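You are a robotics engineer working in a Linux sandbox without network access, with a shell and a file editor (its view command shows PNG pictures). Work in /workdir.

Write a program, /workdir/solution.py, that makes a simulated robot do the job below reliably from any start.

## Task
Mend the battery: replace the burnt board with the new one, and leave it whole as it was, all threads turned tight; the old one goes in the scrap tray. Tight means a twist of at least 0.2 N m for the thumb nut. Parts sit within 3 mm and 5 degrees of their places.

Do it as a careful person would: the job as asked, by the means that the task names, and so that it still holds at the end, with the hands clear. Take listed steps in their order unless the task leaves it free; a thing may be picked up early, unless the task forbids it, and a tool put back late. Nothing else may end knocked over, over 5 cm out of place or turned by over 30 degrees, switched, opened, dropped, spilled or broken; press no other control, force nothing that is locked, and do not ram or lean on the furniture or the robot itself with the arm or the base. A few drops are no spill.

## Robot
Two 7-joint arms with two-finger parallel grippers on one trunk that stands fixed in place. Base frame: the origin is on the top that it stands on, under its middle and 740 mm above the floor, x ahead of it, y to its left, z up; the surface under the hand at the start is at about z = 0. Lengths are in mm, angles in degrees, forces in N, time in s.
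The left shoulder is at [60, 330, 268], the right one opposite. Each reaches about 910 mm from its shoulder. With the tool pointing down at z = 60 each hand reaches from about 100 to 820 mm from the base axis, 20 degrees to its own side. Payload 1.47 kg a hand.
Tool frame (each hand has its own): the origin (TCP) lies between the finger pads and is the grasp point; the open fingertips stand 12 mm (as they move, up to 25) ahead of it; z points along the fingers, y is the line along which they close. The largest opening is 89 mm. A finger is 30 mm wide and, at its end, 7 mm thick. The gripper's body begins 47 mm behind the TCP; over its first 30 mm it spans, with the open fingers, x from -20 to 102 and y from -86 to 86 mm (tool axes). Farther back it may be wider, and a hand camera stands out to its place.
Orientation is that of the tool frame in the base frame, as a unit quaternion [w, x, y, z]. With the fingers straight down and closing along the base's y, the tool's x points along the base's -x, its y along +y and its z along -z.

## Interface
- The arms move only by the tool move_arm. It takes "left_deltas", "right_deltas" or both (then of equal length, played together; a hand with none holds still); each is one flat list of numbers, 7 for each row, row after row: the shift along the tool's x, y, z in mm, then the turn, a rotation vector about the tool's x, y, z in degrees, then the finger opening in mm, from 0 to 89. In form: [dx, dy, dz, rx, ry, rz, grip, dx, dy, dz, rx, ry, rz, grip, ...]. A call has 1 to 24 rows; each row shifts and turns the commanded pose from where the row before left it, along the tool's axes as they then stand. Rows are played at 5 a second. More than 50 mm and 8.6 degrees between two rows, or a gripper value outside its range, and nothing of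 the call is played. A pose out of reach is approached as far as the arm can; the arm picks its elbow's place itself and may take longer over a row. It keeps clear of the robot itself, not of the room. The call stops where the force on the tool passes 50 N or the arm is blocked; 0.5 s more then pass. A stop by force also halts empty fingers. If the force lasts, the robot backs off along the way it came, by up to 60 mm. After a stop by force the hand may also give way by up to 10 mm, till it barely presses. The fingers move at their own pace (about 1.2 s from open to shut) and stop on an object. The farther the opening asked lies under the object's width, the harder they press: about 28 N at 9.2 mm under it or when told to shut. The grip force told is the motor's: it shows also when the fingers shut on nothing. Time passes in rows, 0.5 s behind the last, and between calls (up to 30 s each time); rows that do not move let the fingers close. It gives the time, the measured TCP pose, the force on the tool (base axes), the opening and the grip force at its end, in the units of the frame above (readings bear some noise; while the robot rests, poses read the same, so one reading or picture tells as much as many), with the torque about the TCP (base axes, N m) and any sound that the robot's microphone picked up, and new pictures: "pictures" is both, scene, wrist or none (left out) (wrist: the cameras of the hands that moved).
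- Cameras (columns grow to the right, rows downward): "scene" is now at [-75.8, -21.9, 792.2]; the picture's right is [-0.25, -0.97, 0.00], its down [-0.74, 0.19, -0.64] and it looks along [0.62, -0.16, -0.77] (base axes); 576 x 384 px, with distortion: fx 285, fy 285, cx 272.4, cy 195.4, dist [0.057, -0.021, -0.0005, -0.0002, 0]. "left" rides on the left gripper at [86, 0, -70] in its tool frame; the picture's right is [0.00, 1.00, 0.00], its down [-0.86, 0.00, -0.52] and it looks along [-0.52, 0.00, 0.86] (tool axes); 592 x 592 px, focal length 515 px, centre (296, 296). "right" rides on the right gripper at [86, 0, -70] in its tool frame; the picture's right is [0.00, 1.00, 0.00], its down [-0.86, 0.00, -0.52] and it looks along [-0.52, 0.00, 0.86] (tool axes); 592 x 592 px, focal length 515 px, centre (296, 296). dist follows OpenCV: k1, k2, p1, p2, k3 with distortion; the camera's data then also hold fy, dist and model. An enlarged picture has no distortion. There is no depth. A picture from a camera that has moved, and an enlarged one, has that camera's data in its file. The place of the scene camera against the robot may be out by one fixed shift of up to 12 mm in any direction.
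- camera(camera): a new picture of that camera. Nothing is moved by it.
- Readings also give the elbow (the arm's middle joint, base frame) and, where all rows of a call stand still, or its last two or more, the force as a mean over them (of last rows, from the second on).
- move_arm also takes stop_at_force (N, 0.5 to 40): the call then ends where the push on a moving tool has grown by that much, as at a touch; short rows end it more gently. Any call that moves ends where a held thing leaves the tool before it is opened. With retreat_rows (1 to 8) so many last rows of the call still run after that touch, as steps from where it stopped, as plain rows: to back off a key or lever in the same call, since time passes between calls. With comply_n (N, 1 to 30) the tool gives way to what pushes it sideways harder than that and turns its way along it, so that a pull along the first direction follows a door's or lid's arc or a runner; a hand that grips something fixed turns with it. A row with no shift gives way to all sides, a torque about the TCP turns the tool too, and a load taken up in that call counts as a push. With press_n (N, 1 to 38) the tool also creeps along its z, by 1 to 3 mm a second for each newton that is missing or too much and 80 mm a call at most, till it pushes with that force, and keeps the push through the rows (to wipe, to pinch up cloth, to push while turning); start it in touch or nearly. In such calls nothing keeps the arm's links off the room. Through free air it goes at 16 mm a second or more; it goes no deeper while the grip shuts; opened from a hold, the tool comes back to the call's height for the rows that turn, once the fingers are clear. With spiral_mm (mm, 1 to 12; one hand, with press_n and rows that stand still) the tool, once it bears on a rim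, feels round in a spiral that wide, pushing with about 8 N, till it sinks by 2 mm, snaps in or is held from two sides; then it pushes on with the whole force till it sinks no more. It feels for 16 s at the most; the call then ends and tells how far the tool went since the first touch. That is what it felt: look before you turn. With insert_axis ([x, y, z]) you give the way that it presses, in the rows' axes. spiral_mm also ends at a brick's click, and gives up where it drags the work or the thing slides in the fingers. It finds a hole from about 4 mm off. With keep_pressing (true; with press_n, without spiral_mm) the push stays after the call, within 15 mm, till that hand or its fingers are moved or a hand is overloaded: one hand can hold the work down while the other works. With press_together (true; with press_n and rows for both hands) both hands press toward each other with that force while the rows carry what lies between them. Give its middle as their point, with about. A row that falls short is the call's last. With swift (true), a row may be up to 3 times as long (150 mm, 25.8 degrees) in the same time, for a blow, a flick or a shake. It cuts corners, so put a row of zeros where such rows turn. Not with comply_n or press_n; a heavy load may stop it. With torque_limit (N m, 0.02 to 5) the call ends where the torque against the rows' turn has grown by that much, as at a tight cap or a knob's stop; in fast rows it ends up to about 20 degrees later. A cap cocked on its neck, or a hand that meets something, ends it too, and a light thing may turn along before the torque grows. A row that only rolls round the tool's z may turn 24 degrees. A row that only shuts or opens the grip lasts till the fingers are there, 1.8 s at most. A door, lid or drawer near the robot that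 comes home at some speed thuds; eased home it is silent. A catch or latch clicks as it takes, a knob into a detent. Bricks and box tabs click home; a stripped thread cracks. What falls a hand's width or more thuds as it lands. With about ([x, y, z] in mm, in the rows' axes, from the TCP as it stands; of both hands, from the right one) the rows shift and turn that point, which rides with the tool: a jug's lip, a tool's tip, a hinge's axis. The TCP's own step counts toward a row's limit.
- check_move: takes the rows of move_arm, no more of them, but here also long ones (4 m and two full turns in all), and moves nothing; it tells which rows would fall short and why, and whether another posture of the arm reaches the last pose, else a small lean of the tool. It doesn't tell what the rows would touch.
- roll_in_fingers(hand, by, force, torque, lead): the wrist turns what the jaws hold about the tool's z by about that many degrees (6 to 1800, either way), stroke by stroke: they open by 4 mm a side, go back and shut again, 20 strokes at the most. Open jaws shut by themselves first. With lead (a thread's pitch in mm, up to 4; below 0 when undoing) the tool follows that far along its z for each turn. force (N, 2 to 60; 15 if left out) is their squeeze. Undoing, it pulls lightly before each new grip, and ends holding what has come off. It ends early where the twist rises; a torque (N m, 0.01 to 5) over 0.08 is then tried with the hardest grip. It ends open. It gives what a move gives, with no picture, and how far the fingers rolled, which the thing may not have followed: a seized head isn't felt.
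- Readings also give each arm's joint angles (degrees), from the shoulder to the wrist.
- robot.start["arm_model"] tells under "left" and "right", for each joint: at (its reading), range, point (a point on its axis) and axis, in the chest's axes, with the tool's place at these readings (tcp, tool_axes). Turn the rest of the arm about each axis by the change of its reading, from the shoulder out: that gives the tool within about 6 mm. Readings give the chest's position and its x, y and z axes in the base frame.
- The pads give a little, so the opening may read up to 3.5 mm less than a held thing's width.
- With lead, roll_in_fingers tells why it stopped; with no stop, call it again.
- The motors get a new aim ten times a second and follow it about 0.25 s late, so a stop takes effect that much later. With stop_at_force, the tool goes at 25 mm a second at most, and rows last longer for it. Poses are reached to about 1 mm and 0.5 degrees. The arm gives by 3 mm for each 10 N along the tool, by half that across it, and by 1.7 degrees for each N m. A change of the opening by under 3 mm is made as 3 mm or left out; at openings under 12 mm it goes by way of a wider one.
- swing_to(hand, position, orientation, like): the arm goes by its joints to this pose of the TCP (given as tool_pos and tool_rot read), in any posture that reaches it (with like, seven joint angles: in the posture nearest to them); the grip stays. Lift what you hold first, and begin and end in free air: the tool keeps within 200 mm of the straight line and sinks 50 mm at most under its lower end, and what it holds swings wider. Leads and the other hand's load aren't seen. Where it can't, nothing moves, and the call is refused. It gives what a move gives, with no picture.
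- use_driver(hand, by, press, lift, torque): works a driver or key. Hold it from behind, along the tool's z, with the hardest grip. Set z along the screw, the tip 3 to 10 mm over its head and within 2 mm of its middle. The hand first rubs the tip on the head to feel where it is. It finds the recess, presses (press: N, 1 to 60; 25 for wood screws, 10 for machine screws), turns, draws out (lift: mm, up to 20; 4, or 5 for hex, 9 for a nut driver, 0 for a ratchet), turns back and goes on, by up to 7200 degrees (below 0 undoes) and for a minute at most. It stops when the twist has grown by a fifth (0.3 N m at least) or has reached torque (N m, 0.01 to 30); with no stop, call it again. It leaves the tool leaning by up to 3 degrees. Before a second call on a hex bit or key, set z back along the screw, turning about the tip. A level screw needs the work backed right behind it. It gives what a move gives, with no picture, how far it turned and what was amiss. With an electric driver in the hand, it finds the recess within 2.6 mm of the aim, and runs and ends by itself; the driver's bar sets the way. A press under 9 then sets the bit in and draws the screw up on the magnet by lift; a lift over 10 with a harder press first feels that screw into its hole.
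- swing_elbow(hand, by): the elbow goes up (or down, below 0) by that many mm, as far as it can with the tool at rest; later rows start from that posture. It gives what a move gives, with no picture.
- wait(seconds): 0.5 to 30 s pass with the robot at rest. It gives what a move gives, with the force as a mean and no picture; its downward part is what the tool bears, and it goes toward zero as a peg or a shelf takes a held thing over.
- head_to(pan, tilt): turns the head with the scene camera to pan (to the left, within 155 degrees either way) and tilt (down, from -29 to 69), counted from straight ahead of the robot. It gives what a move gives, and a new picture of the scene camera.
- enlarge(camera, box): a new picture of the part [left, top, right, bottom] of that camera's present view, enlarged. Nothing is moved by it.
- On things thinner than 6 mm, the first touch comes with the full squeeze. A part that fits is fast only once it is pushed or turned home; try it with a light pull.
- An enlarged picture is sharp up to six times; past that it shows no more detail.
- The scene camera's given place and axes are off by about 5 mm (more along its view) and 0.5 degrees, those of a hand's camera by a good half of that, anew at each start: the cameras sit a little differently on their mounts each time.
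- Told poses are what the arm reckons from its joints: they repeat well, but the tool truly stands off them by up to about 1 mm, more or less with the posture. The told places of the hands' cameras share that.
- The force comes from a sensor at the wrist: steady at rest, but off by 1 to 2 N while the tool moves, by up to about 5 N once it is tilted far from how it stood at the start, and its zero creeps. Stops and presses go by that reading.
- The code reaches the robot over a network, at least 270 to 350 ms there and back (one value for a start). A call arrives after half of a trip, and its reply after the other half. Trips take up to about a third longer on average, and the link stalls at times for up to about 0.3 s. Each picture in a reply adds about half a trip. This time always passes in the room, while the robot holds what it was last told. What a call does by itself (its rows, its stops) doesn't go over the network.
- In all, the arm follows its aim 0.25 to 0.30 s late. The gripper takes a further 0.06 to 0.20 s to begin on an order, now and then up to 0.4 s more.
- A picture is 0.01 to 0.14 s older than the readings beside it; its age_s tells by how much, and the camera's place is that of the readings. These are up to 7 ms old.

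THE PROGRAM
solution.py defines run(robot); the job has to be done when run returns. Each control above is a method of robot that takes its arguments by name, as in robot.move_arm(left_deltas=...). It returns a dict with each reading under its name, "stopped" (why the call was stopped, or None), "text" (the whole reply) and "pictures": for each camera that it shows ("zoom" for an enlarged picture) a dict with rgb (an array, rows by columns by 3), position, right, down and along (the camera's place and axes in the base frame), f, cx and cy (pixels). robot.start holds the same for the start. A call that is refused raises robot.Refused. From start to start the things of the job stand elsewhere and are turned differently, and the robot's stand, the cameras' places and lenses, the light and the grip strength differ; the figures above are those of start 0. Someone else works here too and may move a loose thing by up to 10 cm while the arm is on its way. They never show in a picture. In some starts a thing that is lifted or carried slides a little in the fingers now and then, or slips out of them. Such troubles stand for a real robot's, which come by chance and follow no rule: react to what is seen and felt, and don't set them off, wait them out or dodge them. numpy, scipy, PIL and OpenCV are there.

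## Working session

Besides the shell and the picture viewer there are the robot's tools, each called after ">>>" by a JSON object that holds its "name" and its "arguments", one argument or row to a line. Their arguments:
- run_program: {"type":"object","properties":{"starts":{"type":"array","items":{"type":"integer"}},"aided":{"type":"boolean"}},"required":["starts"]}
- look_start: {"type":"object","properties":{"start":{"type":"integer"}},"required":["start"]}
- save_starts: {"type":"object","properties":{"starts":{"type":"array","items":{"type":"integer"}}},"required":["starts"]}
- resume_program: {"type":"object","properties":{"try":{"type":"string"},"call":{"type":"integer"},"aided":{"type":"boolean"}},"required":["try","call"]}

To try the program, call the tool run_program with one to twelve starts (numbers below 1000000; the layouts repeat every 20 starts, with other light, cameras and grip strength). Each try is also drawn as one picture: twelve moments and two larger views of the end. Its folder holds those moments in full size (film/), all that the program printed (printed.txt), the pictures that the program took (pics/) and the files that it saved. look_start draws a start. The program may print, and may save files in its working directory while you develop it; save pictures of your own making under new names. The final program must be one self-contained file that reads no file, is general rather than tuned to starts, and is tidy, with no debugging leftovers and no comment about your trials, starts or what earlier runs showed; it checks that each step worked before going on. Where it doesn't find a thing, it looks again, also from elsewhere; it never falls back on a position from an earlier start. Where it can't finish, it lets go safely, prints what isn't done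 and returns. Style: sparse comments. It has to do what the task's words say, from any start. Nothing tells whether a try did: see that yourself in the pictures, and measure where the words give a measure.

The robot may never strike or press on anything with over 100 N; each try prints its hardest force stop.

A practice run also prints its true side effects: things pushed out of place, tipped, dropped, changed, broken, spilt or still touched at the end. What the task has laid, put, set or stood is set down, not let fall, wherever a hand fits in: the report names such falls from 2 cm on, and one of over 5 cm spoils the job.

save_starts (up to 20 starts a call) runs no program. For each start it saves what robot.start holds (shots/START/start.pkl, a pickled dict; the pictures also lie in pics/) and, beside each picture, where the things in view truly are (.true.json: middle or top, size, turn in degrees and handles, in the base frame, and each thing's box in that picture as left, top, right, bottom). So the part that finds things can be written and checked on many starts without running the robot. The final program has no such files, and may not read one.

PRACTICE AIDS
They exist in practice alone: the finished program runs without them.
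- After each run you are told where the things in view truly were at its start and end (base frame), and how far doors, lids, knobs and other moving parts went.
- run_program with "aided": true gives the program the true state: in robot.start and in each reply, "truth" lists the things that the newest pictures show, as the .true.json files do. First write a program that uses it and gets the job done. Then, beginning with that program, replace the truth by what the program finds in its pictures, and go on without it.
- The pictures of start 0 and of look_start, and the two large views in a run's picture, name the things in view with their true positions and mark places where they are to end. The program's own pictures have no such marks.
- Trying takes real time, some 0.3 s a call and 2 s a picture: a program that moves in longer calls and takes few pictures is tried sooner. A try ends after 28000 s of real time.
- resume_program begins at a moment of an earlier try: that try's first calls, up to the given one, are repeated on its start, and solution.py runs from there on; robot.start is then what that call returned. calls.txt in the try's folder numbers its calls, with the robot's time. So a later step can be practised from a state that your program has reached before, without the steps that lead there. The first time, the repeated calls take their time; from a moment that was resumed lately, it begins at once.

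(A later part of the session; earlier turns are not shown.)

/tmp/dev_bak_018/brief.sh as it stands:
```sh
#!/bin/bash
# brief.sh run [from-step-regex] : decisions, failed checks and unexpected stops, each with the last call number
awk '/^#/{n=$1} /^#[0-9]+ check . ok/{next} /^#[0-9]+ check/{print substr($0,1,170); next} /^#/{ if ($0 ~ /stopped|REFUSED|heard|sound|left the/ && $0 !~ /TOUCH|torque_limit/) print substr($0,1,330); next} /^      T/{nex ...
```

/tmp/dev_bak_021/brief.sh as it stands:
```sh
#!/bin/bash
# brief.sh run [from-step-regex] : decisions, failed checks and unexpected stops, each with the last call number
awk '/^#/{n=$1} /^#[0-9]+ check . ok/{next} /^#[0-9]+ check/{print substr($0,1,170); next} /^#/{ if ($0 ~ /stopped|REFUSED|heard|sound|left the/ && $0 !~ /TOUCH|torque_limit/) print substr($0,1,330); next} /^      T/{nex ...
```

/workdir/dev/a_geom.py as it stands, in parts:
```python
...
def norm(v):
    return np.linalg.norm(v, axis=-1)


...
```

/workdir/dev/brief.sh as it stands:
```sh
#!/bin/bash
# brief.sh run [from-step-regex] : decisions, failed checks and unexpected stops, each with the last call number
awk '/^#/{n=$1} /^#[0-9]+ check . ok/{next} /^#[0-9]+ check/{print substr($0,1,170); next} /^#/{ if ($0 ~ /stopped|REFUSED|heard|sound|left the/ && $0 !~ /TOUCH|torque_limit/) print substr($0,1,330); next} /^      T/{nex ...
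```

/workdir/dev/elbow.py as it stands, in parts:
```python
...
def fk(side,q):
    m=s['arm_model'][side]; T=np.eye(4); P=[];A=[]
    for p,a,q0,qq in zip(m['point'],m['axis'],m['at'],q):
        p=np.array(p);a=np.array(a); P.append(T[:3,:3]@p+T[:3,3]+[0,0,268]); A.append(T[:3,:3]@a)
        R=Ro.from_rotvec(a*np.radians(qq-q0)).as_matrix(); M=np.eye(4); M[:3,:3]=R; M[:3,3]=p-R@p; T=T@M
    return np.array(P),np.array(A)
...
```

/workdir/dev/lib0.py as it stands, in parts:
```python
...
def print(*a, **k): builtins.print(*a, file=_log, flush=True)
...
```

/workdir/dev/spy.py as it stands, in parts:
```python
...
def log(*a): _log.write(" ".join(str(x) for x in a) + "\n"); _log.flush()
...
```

```bash
cd /workdir; dev/brief.sh 024_start107/ "#83" | cut -c1-230 | head -70; grep -n "^#1[6-8][0-9] " runs/024_start107/log.txt | cut -c1-220
```

```text
#83 move_ R t195 n15 g13.0 p[360.3,120.1,130.5] yaw89.8 tilt0.0 q[-67,-40,112,105,42,63,-61] F[-0.1,0.4,-0.4] Mz0.01 gap12.4/0 heard: thud / stopped in row 13 (right hand): the held thing left the tool; the commanded pose is now t
#83 MISSING thumb nut
#87 seen thumb nut 1.00 (342.5 131.9 -0.0|0.0 0.0) 0
#87 way thumb nut right 1.6 grip 0/0 (360.0 120.0 0.0|89.9 0.0) rolls 59 -34 stretch 465 465 z 150
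#90 seen thumb nut 0.90 (342.6 131.6 0.1|0.0 0.0) 1
#90 way thumb nut left 2.6 grip -90/57 (360.0 120.0 0.0|89.9 0.0) rolls 109 -106 stretch 227 243 z 92
#96 seen thumb nut 0.86 (342.3 133.3 0.1|0.0 0.0) 1
#113 put thumb nut [0. 0. 0.] height -0.44
#119 seen thumb nut 0.89 (337.2 104.4 0.0|90.6 0.0) 2
#119 way thumb nut left 12.2 grip 0/0 (100.0 -140.0 0.0|-149.9 0.0) rolls -130 65 stretch 281 396 z 150
#122 seen thumb nut 0.74 (337.5 104.3 -0.2|92.3 0.0) 2
#132 move_ L t294 n16 g13.2 p[106.6,-133.4,150.5] yaw-141.8 tilt0.3 q[61,5,23,124,-2,50,-55] F[-0.2,-0.1,0.1] Mz0.01 gap12.8/0 heard: thud / stopped in row 12 (left hand): the held thing left the tool; the commanded pose is now th
#132 MISSING thumb nut
#136 seen thumb nut 0.94 (127.5 -124.3 -0.0|-122.4 0.0) 2
#136 way thumb nut left 13.3 grip 0/30 (100.0 -120.0 0.0|-149.9 0.0) rolls 59 84 stretch 302 339 z 92
#139 seen thumb nut 0.89 (127.9 -123.5 0.1|-122.3 0.0) 2
#153 put thumb nut [0. 0. 0.] height -0.29
#159 seen thumb nut 0.94 (98.1 -119.3 -0.0|-150.5 0.0) 2
#159 way thumb nut left 2.0 grip 0/35 (60.0 -140.0 0.0|0.1 0.0) rolls 88 -80 stretch 338 402 z 150
#162 seen thumb nut 0.80 (98.3 -118.7 0.1|-149.9 0.0) 2
#176 put thumb nut [0. 0. 0.] height -0.66
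#180 check L left hand would fall short: row 3, 4 (row 3: the arm would meet the other arm; short by 35.0 mm and 8.0 degrees; no clear posture reaches the last pose from 
#181 check L left hand would fall short: row 3, 4 (row 3: the arm would meet the other arm; short by 35.0 mm and 8.0 degrees; no clear posture reaches the last pose from 
#182 check L left hand would fall short: row 2, 3 (row 2: the arm would meet the other arm; short by 19.0 mm and 10.0 degrees; no clear posture reaches the last pose from
#183 check L left hand would fall short: row 2, 3 (row 2: the arm would meet the other arm; short by 13.0 mm and 11.0 degrees; no clear posture reaches the last pose from
#184 seen thumb nut 0.96 (59.7 -140.8 -0.0|0.0 0.0) 0
#184 step()
#184 self.carry(nut)
#184 way = self.take(thing, final)
#184 way = self.approach(thing, goals)
#184 raise Trouble(f"no hand can bring the {thing.name} to its place")
#184 <run_path>.Trouble: no hand can bring the thumb nut to its place
273:#160 check L ok
274:#161 move_ L  t345 n9 g60.0 p[138.0,-96.4,87.4] yaw-150.5 tilt34.7 q[57,7,9,137,52,44,-125] F[-0.1,-0.2,0.3] Mz-0.02 gap59.6/0 
275:#162 move_ L {'pictures': 'wrist'} t346 n1 g60.0 p[138.0,-96.5,87.7] yaw-150.5 tilt34.7 q[57,7,9,137,52,44,-125] F[-0.2,-0.2,0.2] Mz-0.01 gap59.6/0 
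283:#163 move_ L  t348 n2 g36.0 p[121.5,-105.3,59.9] yaw-150.1 tilt35.1 q[58,12,11,137,57,39,-128] F[-0.2,0.2,0.3] Mz0.01 gap35.7/0 
284:#164 move_ L  t350 n2 g36.0 p[120.3,-106.0,60.0] yaw-150.0 tilt34.8 q[59,12,11,137,56,38,-127] F[0.0,-0.1,0.3] Mz0.01 gap35.7/0 
285:#165 move_ L  t351 n2 g36.0 p[121.7,-105.2,61.0] yaw-149.0 tilt35.1 q[58,12,11,137,57,39,-127] F[-0.3,-0.1,0.3] Mz-0.01 gap35.7/0 
286:#166 move_ L  t352 n2 g36.0 p[120.3,-105.9,59.7] yaw-150.1 tilt35.1 q[58,12,11,137,57,38,-128] F[-0.2,0.0,0.5] Mz0.02 gap35.7/0 
287:#167 move_ L {'stop_at_force': 8} t355 n10 g36.0 p[102.7,-116.3,30.4] yaw-150.2 tilt35.1 q[63,17,11,135,63,34,-132] F[-0.3,-0.2,0.3] Mz0.00 gap35.7/0 
288:#168 move_ L  t357 n1 g13.2 p[102.9,-116.0,30.4] yaw-150.1 tilt35.1 q[63,17,11,135,63,34,-132] F[-0.3,0.1,0.5] Mz0.00 gap25.2/28 
290:#169 move_ L {'stop_at_force': 12} t359 n5 g13.2 p[102.5,-115.8,50.6] yaw-150.1 tilt35.1 q[63,14,10,136,60,36,-128] F[-0.4,0.0,0.0] Mz0.00 gap25.2/28 
292:#170 move_ L  t360 n2 g13.2 p[102.7,-116.1,85.9] yaw-150.1 tilt35.1 q[62,8,10,137,56,40,-123] F[-0.4,0.1,0.0] Mz0.01 gap25.2/28 
294:#171 check L ok
295:#172 move_ L  t367 n24 g13.2 p[88.9,-139.0,150.0] yaw-7.1 tilt20.4 q[67,8,11,121,22,55,58] F[-0.5,-0.2,0.1] Mz-0.01 gap25.2/28 
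297:#173 move_ L  t369 n4 g13.2 p[87.4,-139.1,94.4] yaw0.2 tilt19.9 q[72,14,7,123,24,48,62] F[-0.4,-0.2,-0.1] Mz-0.02 gap25.2/28 
299:#174 move_ L {'pictures': 'wrist'} t370 n1 g13.2 p[87.5,-139.2,94.8] yaw0.2 tilt19.9 q[72,14,7,123,24,48,62] F[-0.3,0.0,0.0] Mz-0.01 gap25.2/28 
301:#175 move_ L  t372 n3 g13.2 p[63.4,-139.7,44.0] yaw0.4 tilt19.9 q[73,19,9,125,26,40,62] F[-0.4,-0.1,0.2] Mz-0.01 gap25.2/28 
303:#176 move_ L {'stop_at_force': 4} t375 n12 g13.2 p[63.9,-140.2,28.5] yaw0.2 tilt19.9 q[73,22,9,125,26,38,61] F[-0.2,-0.1,0.7] Mz0.00 gap25.2/28 stopped in row 12 (left hand): TOUCH
306:#177 move_ L  t376 n1 g36.0 p[63.9,-140.2,28.4] yaw0.2 tilt19.9 q[73,22,9,125,26,38,61] F[-0.1,0.0,0.4] Mz0.01 gap35.7/0 
308:#178 move_ L  t378 n3 g36.0 p[87.9,-139.5,94.4] yaw0.4 tilt19.9 q[71,14,8,123,23,48,62] F[-0.4,-0.1,-0.1] Mz-0.02 gap35.7/0 
309:#179 move_ L  t379 n2 g36.0 p[87.2,-139.7,134.8] yaw0.4 tilt19.9 q[70,9,8,121,22,54,65] F[-0.4,0.1,0.0] Mz-0.02 gap35.7/0 
310:#180 check L left hand would fall short: row 3, 4 (row 3: the arm would meet the other arm; short by 35.0 mm and 8.0 degrees; no clear posture reaches the last pose from here; it does with the tool turned by [-2.0, -
311:#181 check L left hand would fall short: row 3, 4 (row 3: the arm would meet the other arm; short by 35.0 mm and 8.0 degrees; no clear posture reaches the last pose from here; it does with the tool turned by [-2.0, -
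312:#182 check L left hand would fall short: row 2, 3 (row 2: the arm would meet the other arm; short by 19.0 mm and 10.0 degrees; no clear posture reaches the last pose from here; it does with the tool turned by [-2.0, 
313:#183 check L left hand would fall short: row 2, 3 (row 2: the arm would meet the other arm; short by 13.0 mm and 11.0 degrees; no clear posture reaches the last pose from here; it does with the tool turned by [-2.0, 
314:#184 move_ L {'pictures': 'wrist'} t383 n1 g89.0 p[87.3,-139.7,134.5] yaw0.2 tilt19.9 q[70,9,8,121,22,54,65] F[-0.2,0.0,0.1] Mz-0.02 gap88.8/0 
337:#185 move_ L  t385 n1 g89.0 p[87.3,-139.7,134.5] yaw0.3 tilt20.0 q[70,9,8,121,22,54,65] F[-0.4,-0.1,0.2] Mz-0.02 gap88.8/0 
338:#186 move_ L  t386 n4 g89.0 p[88.1,-139.6,241.3] yaw0.4 tilt19.9 q[69,2,8,113,20,70,70] F[-0.4,-0.1,0.7] Mz-0.01 gap88.8/0 left hand out of reach, approached as far as the arm can: row 3 (row 3: the arm would meet th
```

```bash
cd /workdir/dev; cat fake.py vt.py; cat c_view.py; grep -n "STANDING_NUT\|UPTURNED_NUT\|^NUT\|HELD_NUT" d_shapes.py
```

```text
"""offline planner check from truth + start pictures"""
import sys,pickle,os,time
os.chdir('/workdir/tmp'); exec(compile(open('/workdir/solution.py').read(),'/workdir/solution.py','exec'))
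sys.path.insert(0,'/workdir/dev'); from table import truth
for i in map(int,sys.argv[1:]):
    class R:
        start=pickle.load(open(f'/workdir/shots/{i}/start.pkl','rb')); Refused=KeyError
    log=lambda *a: None
    j=Job(R); b=j.bench; th=truth(i); t0=time.time()
    th.setdefault('new board',dict(centre=(230,520),yaw=20)); th.setdefault('scrap tray',dict(centre=(250,-420),yaw=-90)); th.setdefault('leaflet',dict(centre=(730,205),yaw=0))
    for t,n in ((b.pack,'scooter pack'),(b.tray,'scrap tray'),(b.new,'new board'),(b.leaflet,'leaflet')): t.pose=flat(*th[n]['centre'][:2],0,th[n]['yaw'])
    p=R.start['pictures']; b.map([View(p[a.side],a) for a in j.arms]+[View(p['scene'])]); j.lay_out_pack()
    loc=apply(inv(b.pack.pose),GROUND); b.free|=(b.to_things(GROUND)>10)&(b.to_robot(GROUND)>0)&(norm(loc)<330)&(loc[...,1]>-330)
    for t in b.things: t.fitters=j.arms
    st=np.array([[j.stud_strain(a,x) for x in STUDS_X] for a in j.arms]); j.active=j.arms[int(np.argmin(st.sum(1)))]
    print('S%d back %.0f'%(i,b.back),st.ravel(),j.active.side)
    def rep(thing,goals):
        n=0
        for ws in j.choices(thing,goals):
            for w in ws[:40]:
                a=w.arm; f=thing.pose@w.grip.pose; l=w.goal.pose@w.grip.pose; n+=1
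                r=next(b.routes(a,raised(f,LIFT),a.roll(f),backed(l,HOVER),thing,w.grip),None)
                if r: break
            else: continue
            break
        else: print('    NO WAY',thing.name); return
        if thing in (b.old,b.new) or n>1 or w.cost>4: print('    ',thing.name,a.side,'%.1f'%w.cost,'grip %.0f/%.0f'%(yaw_of(w.grip.pose),tilt_of(w.grip.pose)*np.sign(w.grip.pose[2,0])),show(w.goal.pose),'roll %.0f %.0f stretch %.0f %.0f'%(a.roll(f),a.roll(l),a.stretch(f),a.stretch(l)),'z',int(r[1][2,3]),'n',n,'' if w.goals is goals else 'RELAY')
        thing.pose=w.goal.pose; j.active=a
        if w.goals is not goals: rep(thing,goals)
    for t in b.nuts+[b.hatch]: rep(t,b.spots(t))
    print('     aside',*[(inv(b.pack.pose)@t.pose)[:2,3].round() for t in b.nuts+[b.hatch]])
    rep(b.old,j.scrap_goals()); rep(b.new,[Goal(0,b.pack,j.seat)]); rep(b.hatch,[Goal(0,b.pack,j.lid)])
"""offline helpers"""
import sys,json,glob,pickle,os,time
os.chdir('/workdir'); sys.path.insert(0,'dev')
for f in ('a_geom','b_arm','c_view','d_shapes'):
    if os.path.exists(f'dev/{f}.py'): exec(compile(open(f'dev/{f}.py').read(),f,'exec'))
from table import truth
np.set_printoptions(precision=2,suppress=True,linewidth=200)
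CAM=pose((86,0,-70)); CAM[:3,:3]=Rotation.from_matrix(np.array([[0,1,0],[-.8565,0,-.516],[-.516,0,.8565]]).T).as_matrix()
class FakeArm:
    def __init__(s): s.mount=np.eye(4); s.gap=89; s.tool=np.eye(4)
def load(f,gap=89,arm=None):
    c=json.load(open(f+'.json')); c['rgb']=cv2.imread(f+'.png')[...,::-1]
    if 'scene' in f: return View(c)
    arm=arm or FakeArm(); arm.gap=gap
    v=View(c,arm); v.tool=v.told@inv(CAM); return v
def classes(v):
    o=np.zeros_like(v.rgb)
    for k,c in dict(green=(0,160,0),yellow=(255,255,0),blue=(0,0,255),red=(255,0,0),grey=(170,170,170)).items(): o+=v.layers[k][...,None]*c
    return np.clip(o,0,255).astype('u1')
def sheet(ims,cols,w,out='tmp/a.png'):
    ims=[cv2.resize(np.uint8(i),(w,int(w*i.shape[0]/i.shape[1])),interpolation=cv2.INTER_AREA) for i in ims]
    h=max(i.shape[0] for i in ims); ims=[np.pad(i,((0,h-i.shape[0]),(0,0),(0,0))) for i in ims]
    while len(ims)%cols: ims.append(ims[0]*0)
    cv2.imwrite(out,np.vstack([np.hstack(ims[j:j+cols]) for j in range(0,len(ims),cols)])[...,::-1])
def show(T): return '(%.2f %.2f %.2f | yaw %.2f tilt %.2f)'%(*T[:3,3],yaw_of(T),tilt_of(T))
def draw(v,shape,T,k=1,reach=3):
    o=cv2.resize(np.uint8(v.rgb),None,fx=k,fy=k,interpolation=cv2.INTER_CUBIC)
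    for rim in shape.rims:
        for p in v.project(apply(T,rim.points)): cv2.circle(o,tuple(np.int32((p+.5)*k)),0,(0,255,255),-1)
        P,f,a,n=edge_points(v,T,rim,reach)
        for p,m in zip(f,((v.project(apply(T,P))-f)*a).sum(1)): cv2.circle(o,tuple(np.int32((p+.5)*k)),1,(255,0,255) if abs(m)<1 else (255,0,0),-1)
    return o
def resid(views,shape,T):
    for rim in shape.rims:
        out=[]
        for v in views:
            P,f,a,n=edge_points(v,T,rim,3); m=-((v.project(apply(T,P))-f)*a).sum(1)
            out.append('%3d/%3d %5.2f±%.2f'%(len(m),n,np.median(m),np.std(m)) if len(m) else '      -           ')
        print('  %-10s'%rim.layer,*out)
def sides(views,rim,T,reach=5):
    """edge offsets in mm, by outward normal"""
    for v in views:
        P,f,a,n=edge_points(v,T,rim,reach)
        if not len(P): continue
        idx=[np.argmin(norm(rim.points[:,:2]-p[:2])) for p in P]; N=rim.normals[idx]
        p0=v.project(apply(T,P)); k=((v.project(apply(T,P+.1*N))-p0)*a).sum(1)/.1; d=((f-p0)*a).sum(1)/k
        print('   ',*['%s %5.2f(%2d)'%(nm,np.median(d[N@e>.7]),(N@e>.7).sum()) if (N@e>.7).sum()>2 else nm+'    -     ' for nm,e in (('-x',-X),('+x',X),('-y',-Y),('+y',Y))])
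# ---------------------------------------------------------------- pictures

def ramp(value, low, high):
    return np.clip((value - low) / (high - low), 0, 1)


class View:
    """One picture with its camera, its colour classes and what the fingers hide."""

    def __init__(self, picture, arm=None):
        self.told = pose(picture["position"])
        self.told[:3, :3] = Rotation.from_matrix(
            np.column_stack([picture[k] for k in ("right", "down", "along")])).as_matrix()
        self.arm = arm
        if arm:
            self.tool, self.gap = arm.tool, arm.gap
        self.focal = np.array([picture["f"], picture.get("fy", picture["f"])])
        self.middle = np.array([picture["cx"], picture["cy"]]) - 0.5
        self.dist = picture.get("dist", np.zeros(5))
        self.rgb = cv2.GaussianBlur(np.float32(picture["rgb"]), (0, 0), 0.6)
        self.layers = self.classify()
        self.layers["covered"] = np.zeros(self.rgb.shape[:2], np.float32)
        self.layers["roof"] = np.full(self.rgb.shape[:2], -1000, np.float32)

    def classify(self):
        r, g, b = np.moveaxis(self.rgb, 2, 0) + 4
        top, low = np.maximum(np.maximum(r, g), b), np.minimum(np.minimum(r, g), b)
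        green = ramp((g - np.maximum(r, (r + 3 * b) / 4)) / top, 0.08, 0.16) * ramp(top, 30, 45)
        level = np.median(g[green > 0.9]) if (green > 0.9).mean() > 0.03 else 115.0
        plain = 1 - ramp((top - low) / top, 0.2, 0.32)
        return {
            "green": green,
            "yellow": ramp((np.minimum(r, g) - b) / top, 0.12, 0.25) * ramp(g / r, 0.55, 0.65) * ramp(r / g, 0.85, 0.95),
            "blue": ramp((b - g) / top, 0.06, 0.16) * ramp((b - r) / top, 0.1, 0.2),
            "red": ramp((r - g) / top, 0.3, 0.45) * ramp((b - g) / top, -0.16, -0.1),
            "grey": plain * ramp(g / level, 0.8, 1.0),
            "light": g / level,
            "warm": cv2.morphologyEx(((r + g) / 2 - b) / level, cv2.MORPH_CLOSE, np.ones((5, 5))),
            "bluish": (b - g) / level,
            "reddish": (r - g) / level,
            "slate": -(abs(r - g) + g / 2) / level,
        }

    @property
    def camera(self):
        return self.told @ self.arm.mount if self.arm else self.told

    def project(self, points):
        p = apply(inv(self.camera), points)
        xy = p[..., :2] / np.maximum(p[..., 2:], 1.0)
        rr = np.minimum((xy ** 2).sum(-1, keepdims=True), 2.0)
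        return xy * (1 + self.dist[0] * rr + self.dist[1] * rr ** 2) * self.focal + self.middle

    def shadow(self, points, margin):
        """The pixels that the body spanned by the points takes up, with a margin that may be below 0."""
        mask = np.zeros_like(self.layers["covered"])
        ahead = apply(inv(self.camera), points)[:, 2] > 10
        if ahead.any():
            outline = cv2.convexHull(np.int32(self.project(points[ahead]).clip(-9999, 9999)))
            cv2.fillConvexPoly(mask, outline, 1.0)
            cv2.polylines(mask, [outline], True, float(margin > 0), 2 * abs(margin))
        return mask

    def changed(self, **layers):
        view = copy.copy(self)
        view.layers = dict(self.layers, **layers)
        return view

    def behind(self, points):
        return self.changed(covered=np.maximum(self.layers["covered"], self.shadow(points, 4)))

    def under(self, roof, opening):
        """This view without what lies beneath a level roof, unless it shows through the opening."""
        hides = self.shadow(roof, 4) > self.shadow(opening, -4)
        return self.changed(roof=np.where(hides, roof[0, 2] - 4, self.layers["roof"]))

    def without_label(self, corners):
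        """This view with a yellow label dulled, but not what lies on it."""
        inside = (self.shadow(corners, 6) > 0) & (self.layers["yellow"] > 0.1)
        if inside.sum() < 20:
            return self
        paper = np.uint8(inside & (norm(self.rgb - np.median(self.rgb[inside], axis=0)) < 45))
        rest = 1 - cv2.dilate(cv2.morphologyEx(paper, cv2.MORPH_CLOSE, np.ones((9, 9))), np.ones((2, 2)))
        return self.changed(yellow=self.layers["yellow"] * rest, warm=self.layers["warm"] * rest)

    def in_sight(self, points, margin=2):
        pixels = self.project(points)
        seen = (pixels >= margin).all(-1) & (pixels <= np.array(self.rgb.shape[1::-1]) - 1 - margin).all(-1)
        seen &= (self.read("covered", pixels) < 0.5) & (self.read("roof", pixels) < points[..., 2])
        if self.arm:
            eye = apply(inv(self.tool), self.camera[:3, 3])
            ray = apply(inv(self.tool), points) - eye
            ahead, across = np.maximum(ray[..., 2], 1e-3), np.maximum(-ray[..., 0], 1e-3)
            enters = (eye[0] - FINGER_HALF - 3) / across
            leaves = np.minimum(np.minimum((eye[0] + FINGER_HALF + 3) / across, (TIP + 1 - eye[2]) / ahead), 1)
            between = abs(eye[1] + leaves * ray[..., 1]) < self.gap / 2 - 2
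            beside = abs(eye[1] + enters * ray[..., 1]) > self.gap / 2 + 17 - 0.3 * (eye[2] + enters * ahead)
            seen &= (leaves < enters) | between | beside
        return seen

    def read(self, layer, pixels):
        if layer.startswith("not "):
            return 1 - self.read(layer[4:], pixels)
        return ndimage.map_coordinates(self.layers[layer], [pixels[..., 1], pixels[..., 0]], order=1, mode="nearest")


58:NUT = Shape(0, [
65:HELD_NUT = NUT._replace(rims=[Rim("warm", 0, *circle(0, 0, 12.0, 15, 48)), NUT.rims[1]])
66:UPTURNED_NUT = NUT._replace(rims=[Rim("warm", None, *circle(0, 0, 12.3, 10.8, 48)), NUT.rims[1]])
67:STANDING_NUT = Shape(360, [
```

```bash
cd /workdir/dev; cat d_shapes.py
```

```text
# ---------------------------------------------------------------- shapes

# A patch is a level set of points that should show one colour. A rim is an edge across which a
# layer of the picture falls; where its side wall is in view it is sought `drop` lower, or not at all.
# Bumps are parts that stand up and may hide a rim.
Patch = namedtuple("Patch", "colour weight points")
Rim = namedtuple("Rim", "layer drop points normals")
Shape = namedtuple("Shape", "symmetry patches rims bumps", defaults=[()])


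def patch(colour, weight, xs, ys, z):
    return Patch(colour, weight, lattice(xs, ys, [z]))


def rectangle(x, y, length, width, z, step=4.0):
    points, normals = [], []
    for normal, along, out, span in ((X, Y, length, width), (Y, X, width, length)):
        for sign, t in itertools.product((-1, 1), np.linspace(-0.45, 0.45, max(2, int(span / step)))):
            points.append((x, y, z) + sign * normal * out / 2 + along * span * t)
            normals.append(sign * normal)
    return np.array(points), np.array(normals)


def circle(x, y, radius, z, count, hole=False):
    angles = np.arange(count) * 2 * np.pi / count
    spokes = np.column_stack([np.cos(angles), np.sin(angles), np.zeros(count)])
    return (x, y, z) + radius * spokes, -spokes if hole else spokes


def arch(x, radius, side):
    """The upper edge of a disc on a nut that stands on its rim."""
    angles = np.radians(np.linspace(-50, 50, int(1.4 * radius)))
    points = np.outer(np.sin(angles), Y) * radius + np.outer(np.cos(angles), Z) * radius + (x, 0, 12.7)
    return points, np.tile(side * X, (len(angles), 1))


def border(colour, weight, length, width, z, step):
    return Patch(colour, weight, rectangle(0, 0, length, width, z, step)[0])


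def turned(shape, T):
    """The rims and bumps of a shape, turned by T."""
    rims = [rim._replace(points=apply(T, rim.points), normals=apply(T, rim.normals)) for rim in shape.rims]
    return Shape(0, [], rims, [apply(T, bump) for bump in shape.bumps])


def shifted(rims, offset):
    return [rim._replace(points=rim.points + offset) for rim in rims]


PACK_TOP, HATCH_TOP, STUD_TOP, BOARD_SEAT, TRAY_FLOOR = 68.0, 72.0, 80.0, 50.0, 4.0
BAY_X, STUDS_X = 30.0, (-40.0, 100.0)
PACK_ROOF = lattice((-130, 130), (-45, 45), [PACK_TOP])
BAY_MOUTH = lattice((BAY_X - 51, BAY_X + 51), (-29, 29), [PACK_TOP])
LABEL = lattice((-123.6, -64.8), (-25.3, 25.3), [PACK_TOP])
LEAFLET_SLOPE = np.tan(np.radians(30))

NUT = Shape(0, [
    Patch("yellow", 2, circle(0, 0, 8.5, 15, 12)[0]),
    Patch("not yellow", 1, circle(0, 0, 24, 8, 16)[0]),
], [
    Rim("warm", None, *circle(0, 0, 12.3, 15, 48)),
    Rim("light", 0, *circle(0, 0, 3.2, 15, 24, hole=True)),
])
HELD_NUT = NUT._replace(rims=[Rim("warm", 0, *circle(0, 0, 12.0, 15, 48)), NUT.rims[1]])
UPTURNED_NUT = NUT._replace(rims=[Rim("warm", None, *circle(0, 0, 12.3, 10.8, 48)), NUT.rims[1]])
STANDING_NUT = Shape(360, [
    patch("yellow", 1, (-3, 0, 3), (-3, 3), 25),
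    patch("yellow", 1, (-3, 3), (-9, 9), 21.5),
    patch("yellow", 1, [7.7], (-3, 0, 3), 19.5),
    patch("not yellow", 1, [-8], (-3, 0, 3), 21),
    patch("not yellow", 1, (-8.5, 8.5), (-10, 10), 20),
    NUT.patches[1],
], [Rim("warm", 0, *arch(x, radius, np.sign(x))) for x, radius in ((-5.3, 12.5), (5.3, 12.5), (9.7, 7.2))]
   + [Rim("warm", 0, lattice(range(-4, 5, 2), [13.2 * side], [15]), np.tile(side * Y, (5, 1))) for side in (-1, 1)])
HATCH = Shape(180, [
    border("grey", 2, 160, 66, 4, 12),
    patch("grey", 1, (-50, -40, 40, 50), (-18, 0, 18), 4),
    border("not grey", 3, 180, 85, 2, 12),
], [
    Rim("light", None, *rectangle(0, 0, 170.3, 76.3, 4)),
    Rim("light", 0, *circle(-70, 0, 3.9, 4, 16, hole=True)),
    Rim("light", 0, *circle(70, 0, 3.9, 4, 16, hole=True)),
])
BOARD = Shape(360, [
    border("blue", 2, 86, 44, 2, 10),
    patch("yellow", 1, (38, 42), (7, 13, 19), 8),
    border("not blue", 2, 112, 68, 0, 10),
], [
    Rim("bluish", 2, *rectangle(0, 0, 96, 52, 2, 2.5)),
    Rim("bluish", 0, *circle(-40, 16, 2.6, 2, 10, hole=True)),
    Rim("bluish", 0, *circle(40, -8, 2.6, 2, 10, hole=True)),
], [lattice((-15, 15), (-9, 9), (2, 16)), lattice((35, 45), (3, 25), (2, 9))])
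NEW_BOARD = BOARD._replace(patches=BOARD.patches + [
    patch("grey", 0.7, (-10, 0, 10), (-5.2, -1.7, 1.7, 5.2), 16), border("not red", 0.7, 124, 80, 0, 20)])
BURNT_BOARD = BOARD._replace(patches=BOARD.patches + [patch("not grey", 0.7, (-10, 0, 10), (-5.2, 1.7, 5.2), 16)])
TRAY = Shape(180, [
    border("red", 2, 146, 96, 28, 12),
    border("not red", 1, 182, 132, 15, 12),
], [
    Rim("reddish", None, *rectangle(0, 0, 160, 110, 29)),
])
PACK = Shape(360, [], [
    Rim("warm", 0, *rectangle(-94.2, 0, 58.8, 50.6, PACK_TOP, 2.5)),
    Rim("slate", None, *rectangle(0, 0, 259.8, 89.8, PACK_TOP)),
])
CLOSED_PACK = Shape(360, [
    patch("yellow", 2, (-113, -93, -73), (-17, 0, 17), PACK_TOP),
    patch("not yellow", 1, (-113, -93, -73), (-37, 37), PACK_TOP),
    patch("yellow", 1, np.add.outer(STUDS_X, (-6, 6)).ravel(), (-6, 6), 87),
    patch("grey", 2, np.arange(-15, 80, 15), (-28, -18, 18, 28), HATCH_TOP),
    border("green", 2, 380, 220, 0, 30),
], PACK.rims + shifted(HATCH.rims[:1], (BAY_X, 0, PACK_TOP))
   + [rim for x in STUDS_X for rim in shifted(NUT.rims, (x, 0, HATCH_TOP))])
OPEN_PACK = Shape(360, [], PACK.rims + [Rim("warm", 0, *rectangle(BAY_X + 54, 0, 6.4, 40.3, PACK_TOP, 2.0))])
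LEAFLET = Shape(360, [
    patch("green", 3, np.arange(-200, 201, 25), (-108, -125), 0),
    patch("green", 2, (-240, -222, 222, 240), (-105, -90, -70), 0),
    patch("grey", 2, np.arange(-200, 201, 25), [-96 + 12 * LEAFLET_SLOPE], 12),
    patch("not green", 1, np.arange(-195, 196, 65), [-96 + 45 * LEAFLET_SLOPE], 45),
    patch("not green", 2, np.arange(-195, 196, 65), [-96 + 245 * LEAFLET_SLOPE], 245),
    patch("yellow", 1, (-175, -168, -38, -30), [-96 + 76 * LEAFLET_SLOPE], 76),
    patch("yellow", 0.5, (87, 97), [-96 + 58 * LEAFLET_SLOPE], 58),
], [])


# ---------------------------------------------------------------- finding and measuring

def evidence(views, colour, points):
    """+1 where the points show this colour, -1 where they don't, 0 where no view has them."""
    seen = [view.in_sight(points) for view in views]
    votes = np.array([(2 * view.read(colour, view.project(points)) - 1) * s for view, s in zip(views, seen)])
    mean = votes.sum(0) / np.maximum(np.sum(seen, axis=0), 1)
    mat = {"green": 1, "not green": -1}.get(colour, 0)
    return np.where((mat * votes).max(0) > 0.8, mat, mean)  # mat that one view shows may be hidden in the others


def likeness(shape, views, T):
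    return np.average([evidence(views, p.colour, apply(T, p.points)).mean() for p in shape.patches],
                      weights=[p.weight for p in shape.patches])


def search(shape, views, centre, radius, z=0.0, step=4.0, within=None, yaws=None):
    """The most likely level pose at height z around centre, and its likeness from -1 to 1."""
    pad = int(max(norm(p.points[:, :2]).max() for p in shape.patches) / step) + 2
    inner = 2 * int(radius / step) + 1
    axis = (np.arange(inner + 2 * pad) - pad - inner // 2) * step
    grid = np.stack(np.meshgrid(centre[0] + axis, centre[1] + axis, [z], indexing="ij"), -1)[:, :, 0]
    maps = [np.float32(evidence(views, p.colour, grid + Z * p.points[0, 2]) * p.weight / len(p.points))
            for p in shape.patches]
    barred = 0 if within is None else 100 * ~within(grid[pad:-pad, pad:-pad])
    best, turn = (-np.inf, None), min(10.0, np.degrees(2.0 / pad))
    for yaw in np.arange(*(yaws or (0, max(shape.symmetry, 1))), turn):
        total = np.zeros((inner, inner), np.float32)
        for votes, p in zip(maps, shape.patches):
            for i, j, _ in np.rint(apply(flat(0, 0, 0, yaw), p.points) / step).astype(int) + pad:
                total += votes[i:i + inner, j:j + inner]
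        total = cv2.GaussianBlur(total, (0, 0), 0.7) - barred
        i, j = np.unravel_index(total.argmax(), total.shape)
        if total[i, j] > best[0]:
            best = total[i, j], flat(*grid[i + pad, j + pad], yaw)
    return best[1], likeness(shape, views, best[1])


def edge_points(view, T, rim, reach):
    """Rim points, the pixels where they are seen, the direction across the edge, and how many were due."""
    facing = ((apply(inv(T), view.camera[:3, 3]) - rim.points) * rim.normals).sum(1) > 0
    points = rim.points - np.outer(facing, Z) * (rim.drop or 0)
    due = view.in_sight(apply(T, points), reach + 2) & view.in_sight(apply(T, points + 1.5 * rim.normals))
    if rim.drop is None:
        due &= ~facing
    points, normals = points[due], rim.normals[due]
    pixels = view.project(apply(T, points))
    across = unit(view.project(apply(T, points + 0.1 * np.cross(Z, normals))) - pixels)[:, ::-1] * (1, -1)
    across *= np.sign(((view.project(apply(T, points + 0.1 * normals)) - pixels) * across).sum(1))[:, None]
    offsets = np.arange(-reach - 2, reach + 2.1, 0.5)
    profile = view.read(rim.layer, pixels[:, None] + offsets[:, None] * across[:, None])
    fall, offsets = profile[:, :-4] - profile[:, 4:], offsets[2:-2]
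    peak = (fall * (1 - 0.4 * (offsets / (reach + 1)) ** 2))[:, 2:-2].argmax(1) + 2
    near = peak[:, None] + np.arange(-2, 3)
    top = np.take_along_axis(fall, near, 1)
    weights = np.maximum(top - top.min(1, keepdims=True), 1e-6)
    found = pixels + across * ((weights * offsets[near]).sum(1) / weights.sum(1))[:, None]
    clear = (top[:, 2] > 0.08) & (top[:, 2] >= top[:, [0, 4]].max(1))
    return points[clear], found[clear], across[clear], len(points)


def fit(shape, views, start, play, reaches=(12, 7, 4, 3), mount_play=None):
    """Refine a pose on the edges. Returns it with the share of edge points that agree.

    play is how far the pose may be off: mm along and degrees about its x, y, z.
    With mount_play the mounting of the views' hand camera is refined as well.
    """
    scale = np.array([*play, *(mount_play or ())], float)
    arm = views[0].arm
    mount = arm and arm.mount

    def placed(x):
        change = x * scale
        if mount_play:
            arm.mount = mount @ pose(change[6:9], change[9:])
        return start @ pose(change[:3], change[3:6])

    def misses(x):
        T = placed(x)
        return np.concatenate([((view.project(apply(T, points)) - found) * across).sum(1)
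                               for view, points, found, across in matches])

    def cost(x):
        miss = misses(x)
        return np.concatenate([np.sign(miss) * np.sqrt(np.log1p((miss / width) ** 2)), x])

    x = np.zeros(len(scale))
    for reach in reaches:
        matches, due, width = [], 0, reach / 4
        T = placed(x)
        for view in views:
            for bump in shape.bumps:
                view = view.behind(apply(T, bump))
            points, found, across, counts = zip(*[edge_points(view, T, rim, reach) for rim in shape.rims])
            matches.append((view, np.vstack(points), np.vstack(found), np.vstack(across)))
            due += sum(counts)
        x = least_squares(cost, x, max_nfev=12).x
    return placed(x), (abs(misses(x)) < 1.5).sum() / max(due, 20)
```

```bash
cd /workdir; python3 dev/elbow.py 024_start107 | cut -c1-170; grep -l swing_elbow runs/*/calls.txt | head
```

```text
2 L [463. -22. 370.] 31,13,11,77,-2,89,-137 E[154 262 542] W[412  36 621] bear -40 stretch 578 swivel(left+) 3
16 R [ 386. -512.  370.] -62,-22,26,113,9,87,141 E[  49 -261  557] W[ 329 -465  616] bear -27 stretch 460 swivel(left+) 15
31 R [ 221. -521.  578.] -24,-22,-13,75,-6,126,-125 E[  -2 -315  559] W[ 170 -469  824] bear -51 stretch 583 swivel(left+) -16
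33 L [ 273. -102.  241.] 57,1,5,112,0,65,109 E[ 87 279 560] W[250 -26 498] bear -62 stretch 464 swivel(left+) 0
39 L [ 272. -202.  180.] 62,22,7,96,-3,61,37 E[129 187 520] W[ 249 -130  429] bear -68 stretch 522 swivel(left+) 3
42 L [275. -62. 180.] 50,-1,11,126,0,54,-35 E[ 82 288 562] W[240   4 429] bear -61 stretch 406 swivel(left+) -0
45 L [ 272. -182.  180.] 53,19,16,101,-6,60,-101 E[135 207 529] W[ 251 -109  429] bear -66 stretch 505 swivel(left+) 5
48 L [220. 522. 578.] 2,-26,-26,74,-14,129,-85 E[-25 356 552] W[154 485 825] bear 59 stretch 586 swivel(left+) 38
51 R [260. -99. 240.] 7,-40,33,143,22,73,-131 E[ -97 -320  521] W[ 201 -137  491] bear 54 stretch 327 swivel(left+) 29
57 R [ 261. -199.  180.] -10,-59,38,160,33,75,-66 E[-161 -258  454] W[ 185 -200  431] bear 46 stretch 242 swivel(left+) 45
60 R [261. -59. 180.] -21,-58,62,143,50,79,-7 E[-143 -202  444] W[183 -74 431] bear 64 stretch 327 swivel(left+) 60
63 R [ 260. -179.  180.] -31,-79,52,156,51,93,55 E[-160 -150  356] W[ 183 -163  429] bear 54 stretch 263 swivel(left+) 78
66 R [260. -51. 168.] -28,-69,66,141,59,87,70 E[-152 -163  393] W[181 -55 420] bear 66 stretch 337 swivel(left+) 73
83 R [360. 120. 130.] -67,-40,112,105,42,63,-61 E[  25 -124  480] W[289  88 385] bear 61 stretch 491 swivel(left+) 38
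86 R [360. 119. 240.] -64,-34,104,96,33,76,-56 E[  29 -151  504] W[293  81 491] bear 60 stretch 522 swivel(left+) 37
89 R [342. 132.  97.] -61,-55,103,105,58,70,22 E[-15 -89 426] W[268 106 354] bear 65 stretch 491 swivel(left+) 54
92 R [ 248. -487.  542.] -76,-30,17,87,10,121,42 E[  50 -226  547] W[ 202 -428  791] bear -35 stretch 551 swivel(left+) 28
95 L [341. 200.  66.] 59,10,-68,156,74,70,-160 E[138 295 553] W[320 371 262] bear 9 stretch 263 swivel(left+) -9
118 L [358. 118. 240.] 30,-20,4,135,1,65,107 E[ 14 352 561] W[300 163 486] bear -35 stretch 365 swivel(left+) -2
121 L [334. 104.  97.] 28,-8,11,150,3,38,127 E[ 64 316 565] W[279 151 343] bear -39 stretch 293 swivel(left+) -2
131 L [202. -60. 151.] 54,-4,14,135,1,49,7 E[ 68 298 564] W[186  13 397] bear -68 stretch 365 swivel(left+) -1
132 L [ 107. -133.  150.] 61,5,23,124,-2,50,-55 E[ 78 256 556] W[106 -59 403] bear -83 stretch 414 swivel(left+) 2
140 L [ 140. -104.   63.] 63,7,13,144,70,20,-110 E[ 89 248 553] W[139  18 291] bear -76 stretch 322 swivel(left+) 2
158 L [ 101. -120.  240.] 64,-4,20,119,1,64,-82 E[ 56 296 564] W[ 94 -44 488] bear -85 stretch 436 swivel(left+) -2
161 L [138. -96.  87.] 57,7,9,137,52,44,-125 E[101 252 553] W[204   9 321] bear -66 stretch 356 swivel(left+) 1
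172 L [  89. -139.  150.] 67,8,11,121,22,55,58 E[ 87 242 551] W[149 -68 396] bear -77 stretch 427 swivel(left+) 2
175 L [  63. -140.   44.] 73,19,9,125,26,40,62 E[ 94 189 528] W[122 -74 298] bear -81 stretch 410 swivel(left+) 3
179 L [  87. -140.  135.] 70,9,8,121,22,54,65 E[ 86 236 549] W[148 -70 389] bear -78 stretch 427 swivel(left+) 1
186 L [  88. -140.  241.] 69,2,8,113,20,70,70 E[ 75 269 559] W[152 -65 485] bear -77 stretch 460 swivel(left+) 0
runs/009_start12/calls.txt
runs/009_start4/calls.txt
```

```bash
cd /workdir; cat > dev/swivel.py <<'E'
import sys,re,glob,numpy as np
sys.path.insert(0,'/workdir/dev')
from elbow import fk
def sw(side,q):
    P,A=fk(side,q); S,E,W=P[0],P[3],P[4]; d=(W-S)/np.linalg.norm(W-S); left=np.cross([0,0,1],d); left/=np.linalg.norm(left); up=np.cross(d,left)
    return np.degrees(np.arctan2((E-S)@left,(E-S)@up)),E
for pre in sys.argv[1:]:
  for f in sorted(glob.glob('/workdir/runs/%s*/log.txt'%pre)):
    o={'L':[],'R':[]}
    for l in open(f):
        m=re.match(r'#(\d+) move_ (.).* p\[(.*?)\].* q\[(.*?)\]',l)
        if m: s,E=sw('left' if m[2]=='L' else 'right',eval(m[4])); o[m[2]].append((s,E[2]))
    print(f.split('/')[3],*['%s first %4.0f min %4.0f max %4.0f last %4.0f lowE %3.0f |'%(k,v[0][0],min(x[0] for x in v),max(x[0] for x in v),v[-1][0],min(x[1] for x in v)) for k,v in o.items() if v])
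E
python3 dev/swivel.py 024 022 021
```

```text
024_start100 R first  -35 min  -73 max  -27 last  -66 lowE 251 |
024_start102 L first   -1 min   -2 max   43 last   43 lowE 546 | R first  -73 min  -73 max   37 last   10 lowE 440 |
024_start104 L first   -2 min   -7 max   54 last   54 lowE 447 | R first  -62 min  -62 max   32 last   11 lowE 436 |
024_start106 L first  -31 min  -91 max  -16 last  -70 lowE 251 |
024_start107 L first    3 min  -18 max   38 last    0 lowE 520 | R first   15 min  -16 max   78 last   20 lowE 356 |
024_start111 L first   -9 min  -43 max   37 last    0 lowE 469 | R first  -45 min  -45 max   -2 last  -33 lowE 413 |
024_start112 L first    4 min  -19 max   38 last   25 lowE 403 | R first  -28 min  -68 max   35 last    9 lowE 437 |
024_start118 L first  -14 min  -23 max   39 last   35 lowE 499 | R first  -42 min -125 max   55 last   -6 lowE 399 |
021_start101 L first   12 min  -11 max   16 last   -5 lowE 405 | R first  -28 min  -54 max   70 last   41 lowE 379 |
021_start102 L first    3 min   -2 max    3 last    0 lowE 546 | R first  -39 min  -68 max   10 last  -24 lowE 508 |
021_start106 L first   38 min   38 max   38 last   38 lowE 530 | R first  -15 min  -15 max  -12 last  -15 lowE 523 |
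021_start107 L first    3 min   -2 max  130 last  125 lowE 346 | R first   15 min  -69 max   77 last  -63 lowE 361 |
021_start108 L first    4 min  -11 max   15 last   15 lowE 416 | R first  -41 min  -65 max   30 last    8 lowE 427 |
021_start111 L first   -9 min  -43 max   74 last   24 lowE 359 | R first    1 min  -38 max   22 last  -19 lowE 407 |
021_start112 L first    4 min  -17 max   21 last   -3 lowE 406 | R first  -29 min  -57 max   42 last   15 lowE 425 |
021_start113 L first   45 min  -18 max   56 last   49 lowE 424 | R first   -4 min  -71 max   20 last    2 lowE 395 |
021_start115 L first   -0 min   -8 max    6 last   -8 lowE 543 | R first  -51 min  -65 max   12 last    8 lowE 478 |
021_start116 L first    3 min    3 max    9 last    9 lowE 544 | R first  -27 min  -27 max   56 last   23 lowE 315 |
021_start118 L first  -14 min  -25 max   39 last   -7 lowE 453 | R first   -1 min  -98 max   10 last   -4 lowE 441 |
021_start119 L first   28 min   -6 max   28 last   12 lowE 446 | R first   -1 min  -38 max   37 last   11 lowE 382 |
```

```bash
cd /workdir; grep -h -B1 -A1 -i "swing" runs/009_start12/log.txt runs/009_start4/log.txt | cut -c1-420 | head -30; python3 dev/elbow.py 024_start100 | cut -c1-150 | head -40
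```

```text
left swing | p [329.4 450.3 380.4] yaw 0.3 q [-12.1 -34.8  -7.8 122.6  -4.6  91.8 -18.3] F [ 0.3  0.7 -0.2] M [-0.11  0.05  0.  ] gap 88.8 0.1 t 3.4
 [-63.0, 311.0, 538.2]
--
right hand out of reach, approached as far as the arm can: row 1 [88.2, -286.9, 561.0]
right swing | p [299.8 -99.8 249.5] yaw 0.0 q [ 36.3 -28.    6.6 139.6   3.1  68.3  41. ] F [ 0.3 -0.2 -0.3] M [0.02 0.03 0.01] gap 88.8 0.1 t 8.2
 [-17.0, -380.0, 550.9]
--
right [49.0, 136.0, 5] 162.0 20 rel 85 -> every row is in reach
right swing | p [ 329.5 -450.6  379.8] yaw -0.1 q [-11.9 -34.5  -8.  122.5  -4.5  91.9 -18.6] F [ 0.2  0.1 -0.2] M [-0.02  0.02  0.  ] gap 88.8 0.1 t 13.8
left go err [-1.  0.  1.] 0.16 | p [249. 120. 251.] yaw -0.1 q [  2.4 -49.1  34.5 145.4  26.   79.3  21.4] F [ 0.3  0.5 -0.2] M [-0.06  0.04  0.  ] gap 88.8 0.1 t 17.5
--
left swing | p [329.3 450.  380.1] yaw 0.2 q [-12.5 -34.9  -7.6 122.8  -4.2  91.6 -18.7] F [ 0.3  0.1 -0.1] M [-0.03  0.05  0.  ] gap 88.7 0.0 t 3.5
 [-63.8, 309.9, 538.0]
--
right hand out of reach, approached as far as the arm can: row 1 [56.1, -396.8, 558.1]
right swing | p [ 299.8 -100.1  249.8] yaw -0.1 q [ 35.6 -28.    7.1 139.5   3.4  68.4  40.7] F [0.2 0.3 0.1] M [-0.05  0.02  0.  ] gap 88.7 0.0 t 9.7
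 [-17.9, -378.0, 550.9]
--
right [43.0, 207.0, 5] 119.0 20 rel 34 -> right hand would fall short: row 10, 11, 12, 13, 14 (row 10: the arm would meet the other arm; short by 22.0 mm and 7.0 degrees; another posture of the arm reaches the last pose)
right swing | p [ 329.7 -449.7  380.3] yaw 0.1 q [-11.9 -34.7  -7.9 122.6  -4.5  91.7 -18.7] F [-0.1  0.5 -0.1] M [-0.07 -0.02  0.  ] gap 88.7 0.1 t 14.8
left go err [-2.1  0.1 -0.6] 0.36 | p [247.9 120.1 249.4] yaw 0.1 q [  2.2 -49.   34.8 145.4  26.2  79.5  21.6] F [ 0.2 -0.3 -0.2] M [0.05 0.02 0.01] gap 88.7 0.0 t 17.8
5 R [553. -40. 240.] 162,-35,-114,88,-32,77,-89 E[ 251 -342  496] W[504 -97 490] bear 28 stretch 548 swivel(left+) -35
11 R [653. -47. 179.] 175,-53,-123,64,-42,81,-15 E[ 314 -308  422] W[ 598 -102  435] bear 23 stretch 608 swivel(left+) -44
14 R [513. -37. 180.] 160,-29,-117,103,-28,64,54 E[ 229 -342  513] W[466 -95 434] bear 30 stretch 498 swivel(left+) -27
17 R [633. -45. 180.] 174,-47,-127,71,-36,77,123 E[ 299 -313  445] W[ 580 -103  439] bear 24 stretch 593 swivel(left+) -38
20 R [500. -38. 169.] 157,-29,-115,107,-29,62,139 E[ 227 -349  514] W[ 459 -103  419] bear 30 stretch 483 swivel(left+) -28
39 R [ 533. -130.  148.] 139,-35,-106,111,-38,62,78 E[ 229 -410  500] W[ 485 -190  404] bear 18 stretch 468 swivel(left+) -35
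42 R [ 540. -161.   36.] 151,-38,-128,116,-42,47,137 E[ 260 -394  479] W[ 492 -214  286] bear 15 stretch 448 swivel(left+) -29
52 R [641. -38. 169.] 176,-50,-127,69,-38,77,137 E[ 307 -305  432] W[585 -91 423] bear 24 stretch 597 swivel(left+) -39
77 R [ 627. -131.  142.] 151,-54,-109,87,-52,76,79 E[ 300 -406  426] W[ 579 -196  393] bear 15 stretch 551 swivel(left+) -52
80 R [ 620. -160.   25.] 152,-55,-123,96,-53,58,137 E[ 307 -411  413] W[ 570 -220  281] bear 12 stretch 522 swivel(left+) -43
90 R [571. -38. 168.] 158,-55,-102,89,-54,80,60 E[ 308 -375  427] W[ 534 -106  417] bear 25 stretch 545 swivel(left+) -56
101 R [ 580. -261.  100.] 124,-56,-100,109,-59,71,45 E[ 242 -507  424] W[ 528 -316  353] bear 2 stretch 476 swivel(left+) -56
113 R [526. -39. 140.] 144,-38,-99,126,-90,53,97 E[ 242 -398  494] W[ 392 -113  354] bear 33 stretch 406 swivel(left+) -38
124 R [ 826. -123.   94.] 158,-77,-111,65,-83,43,24 E[ 347 -393  316] W[ 659 -240  267] bear 9 stretch 606 swivel(left+) -65
136 R [ 394. -204.   99.] 102,-51,-79,145,-58,64,51 E[ 156 -536  460] W[ 361 -273  350] bear 11 stretch 318 swivel(left+) -52
147 R [570. -39. 148.] 160,-50,-109,91,-49,74,58 E[ 298 -364  443] W[ 529 -102  403] bear 26 stretch 539 swivel(left+) -48
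159 R [ 580. -260.  100.] 126,-49,-105,110,-53,65,41 E[ 236 -486  450] W[ 524 -309  353] bear 3 stretch 472 swivel(left+) -48
168 R [570. -39. 168.] 160,-49,-108,89,-47,76,57 E[ 295 -362  448] W[ 530 -103  423] bear 26 stretch 545 swivel(left+) -48
178 R [ 540. -161.   96.] 143,-33,-118,115,-37,53,135 E[ 232 -401  500] W[ 490 -216  350] bear 15 stretch 452 swivel(left+) -29
187 R [515. -76. 168.] 142,-54,-91,106,-55,78,-11 E[ 280 -435  440] W[ 486 -151  423] bear 23 stretch 487 swivel(left+) -59
239 R [ 621. -159.  150.] 151,-43,-118,92,-40,69,131 E[ 273 -395  466] W[ 563 -208  403] bear 14 stretch 535 swivel(left+) -38
244 R [ 621. -157.   27.] 154,-53,-126,96,-49,57,136 E[ 306 -402  420] W[ 570 -217  281] bear 12 stretch 522 swivel(left+) -40
249 R [636. -77. 168.] 160,-62,-100,75,-61,87,-20 E[ 325 -371  398] W[ 589 -142  427] bear 20 stretch 583 swivel(left+) -65
303 R [570. -38. 240.] 159,-57,-91,80,-57,93,-33 E[ 309 -369  427] W[ 534 -109  496] bear 25 stretch 571 swivel(left+) -66
```

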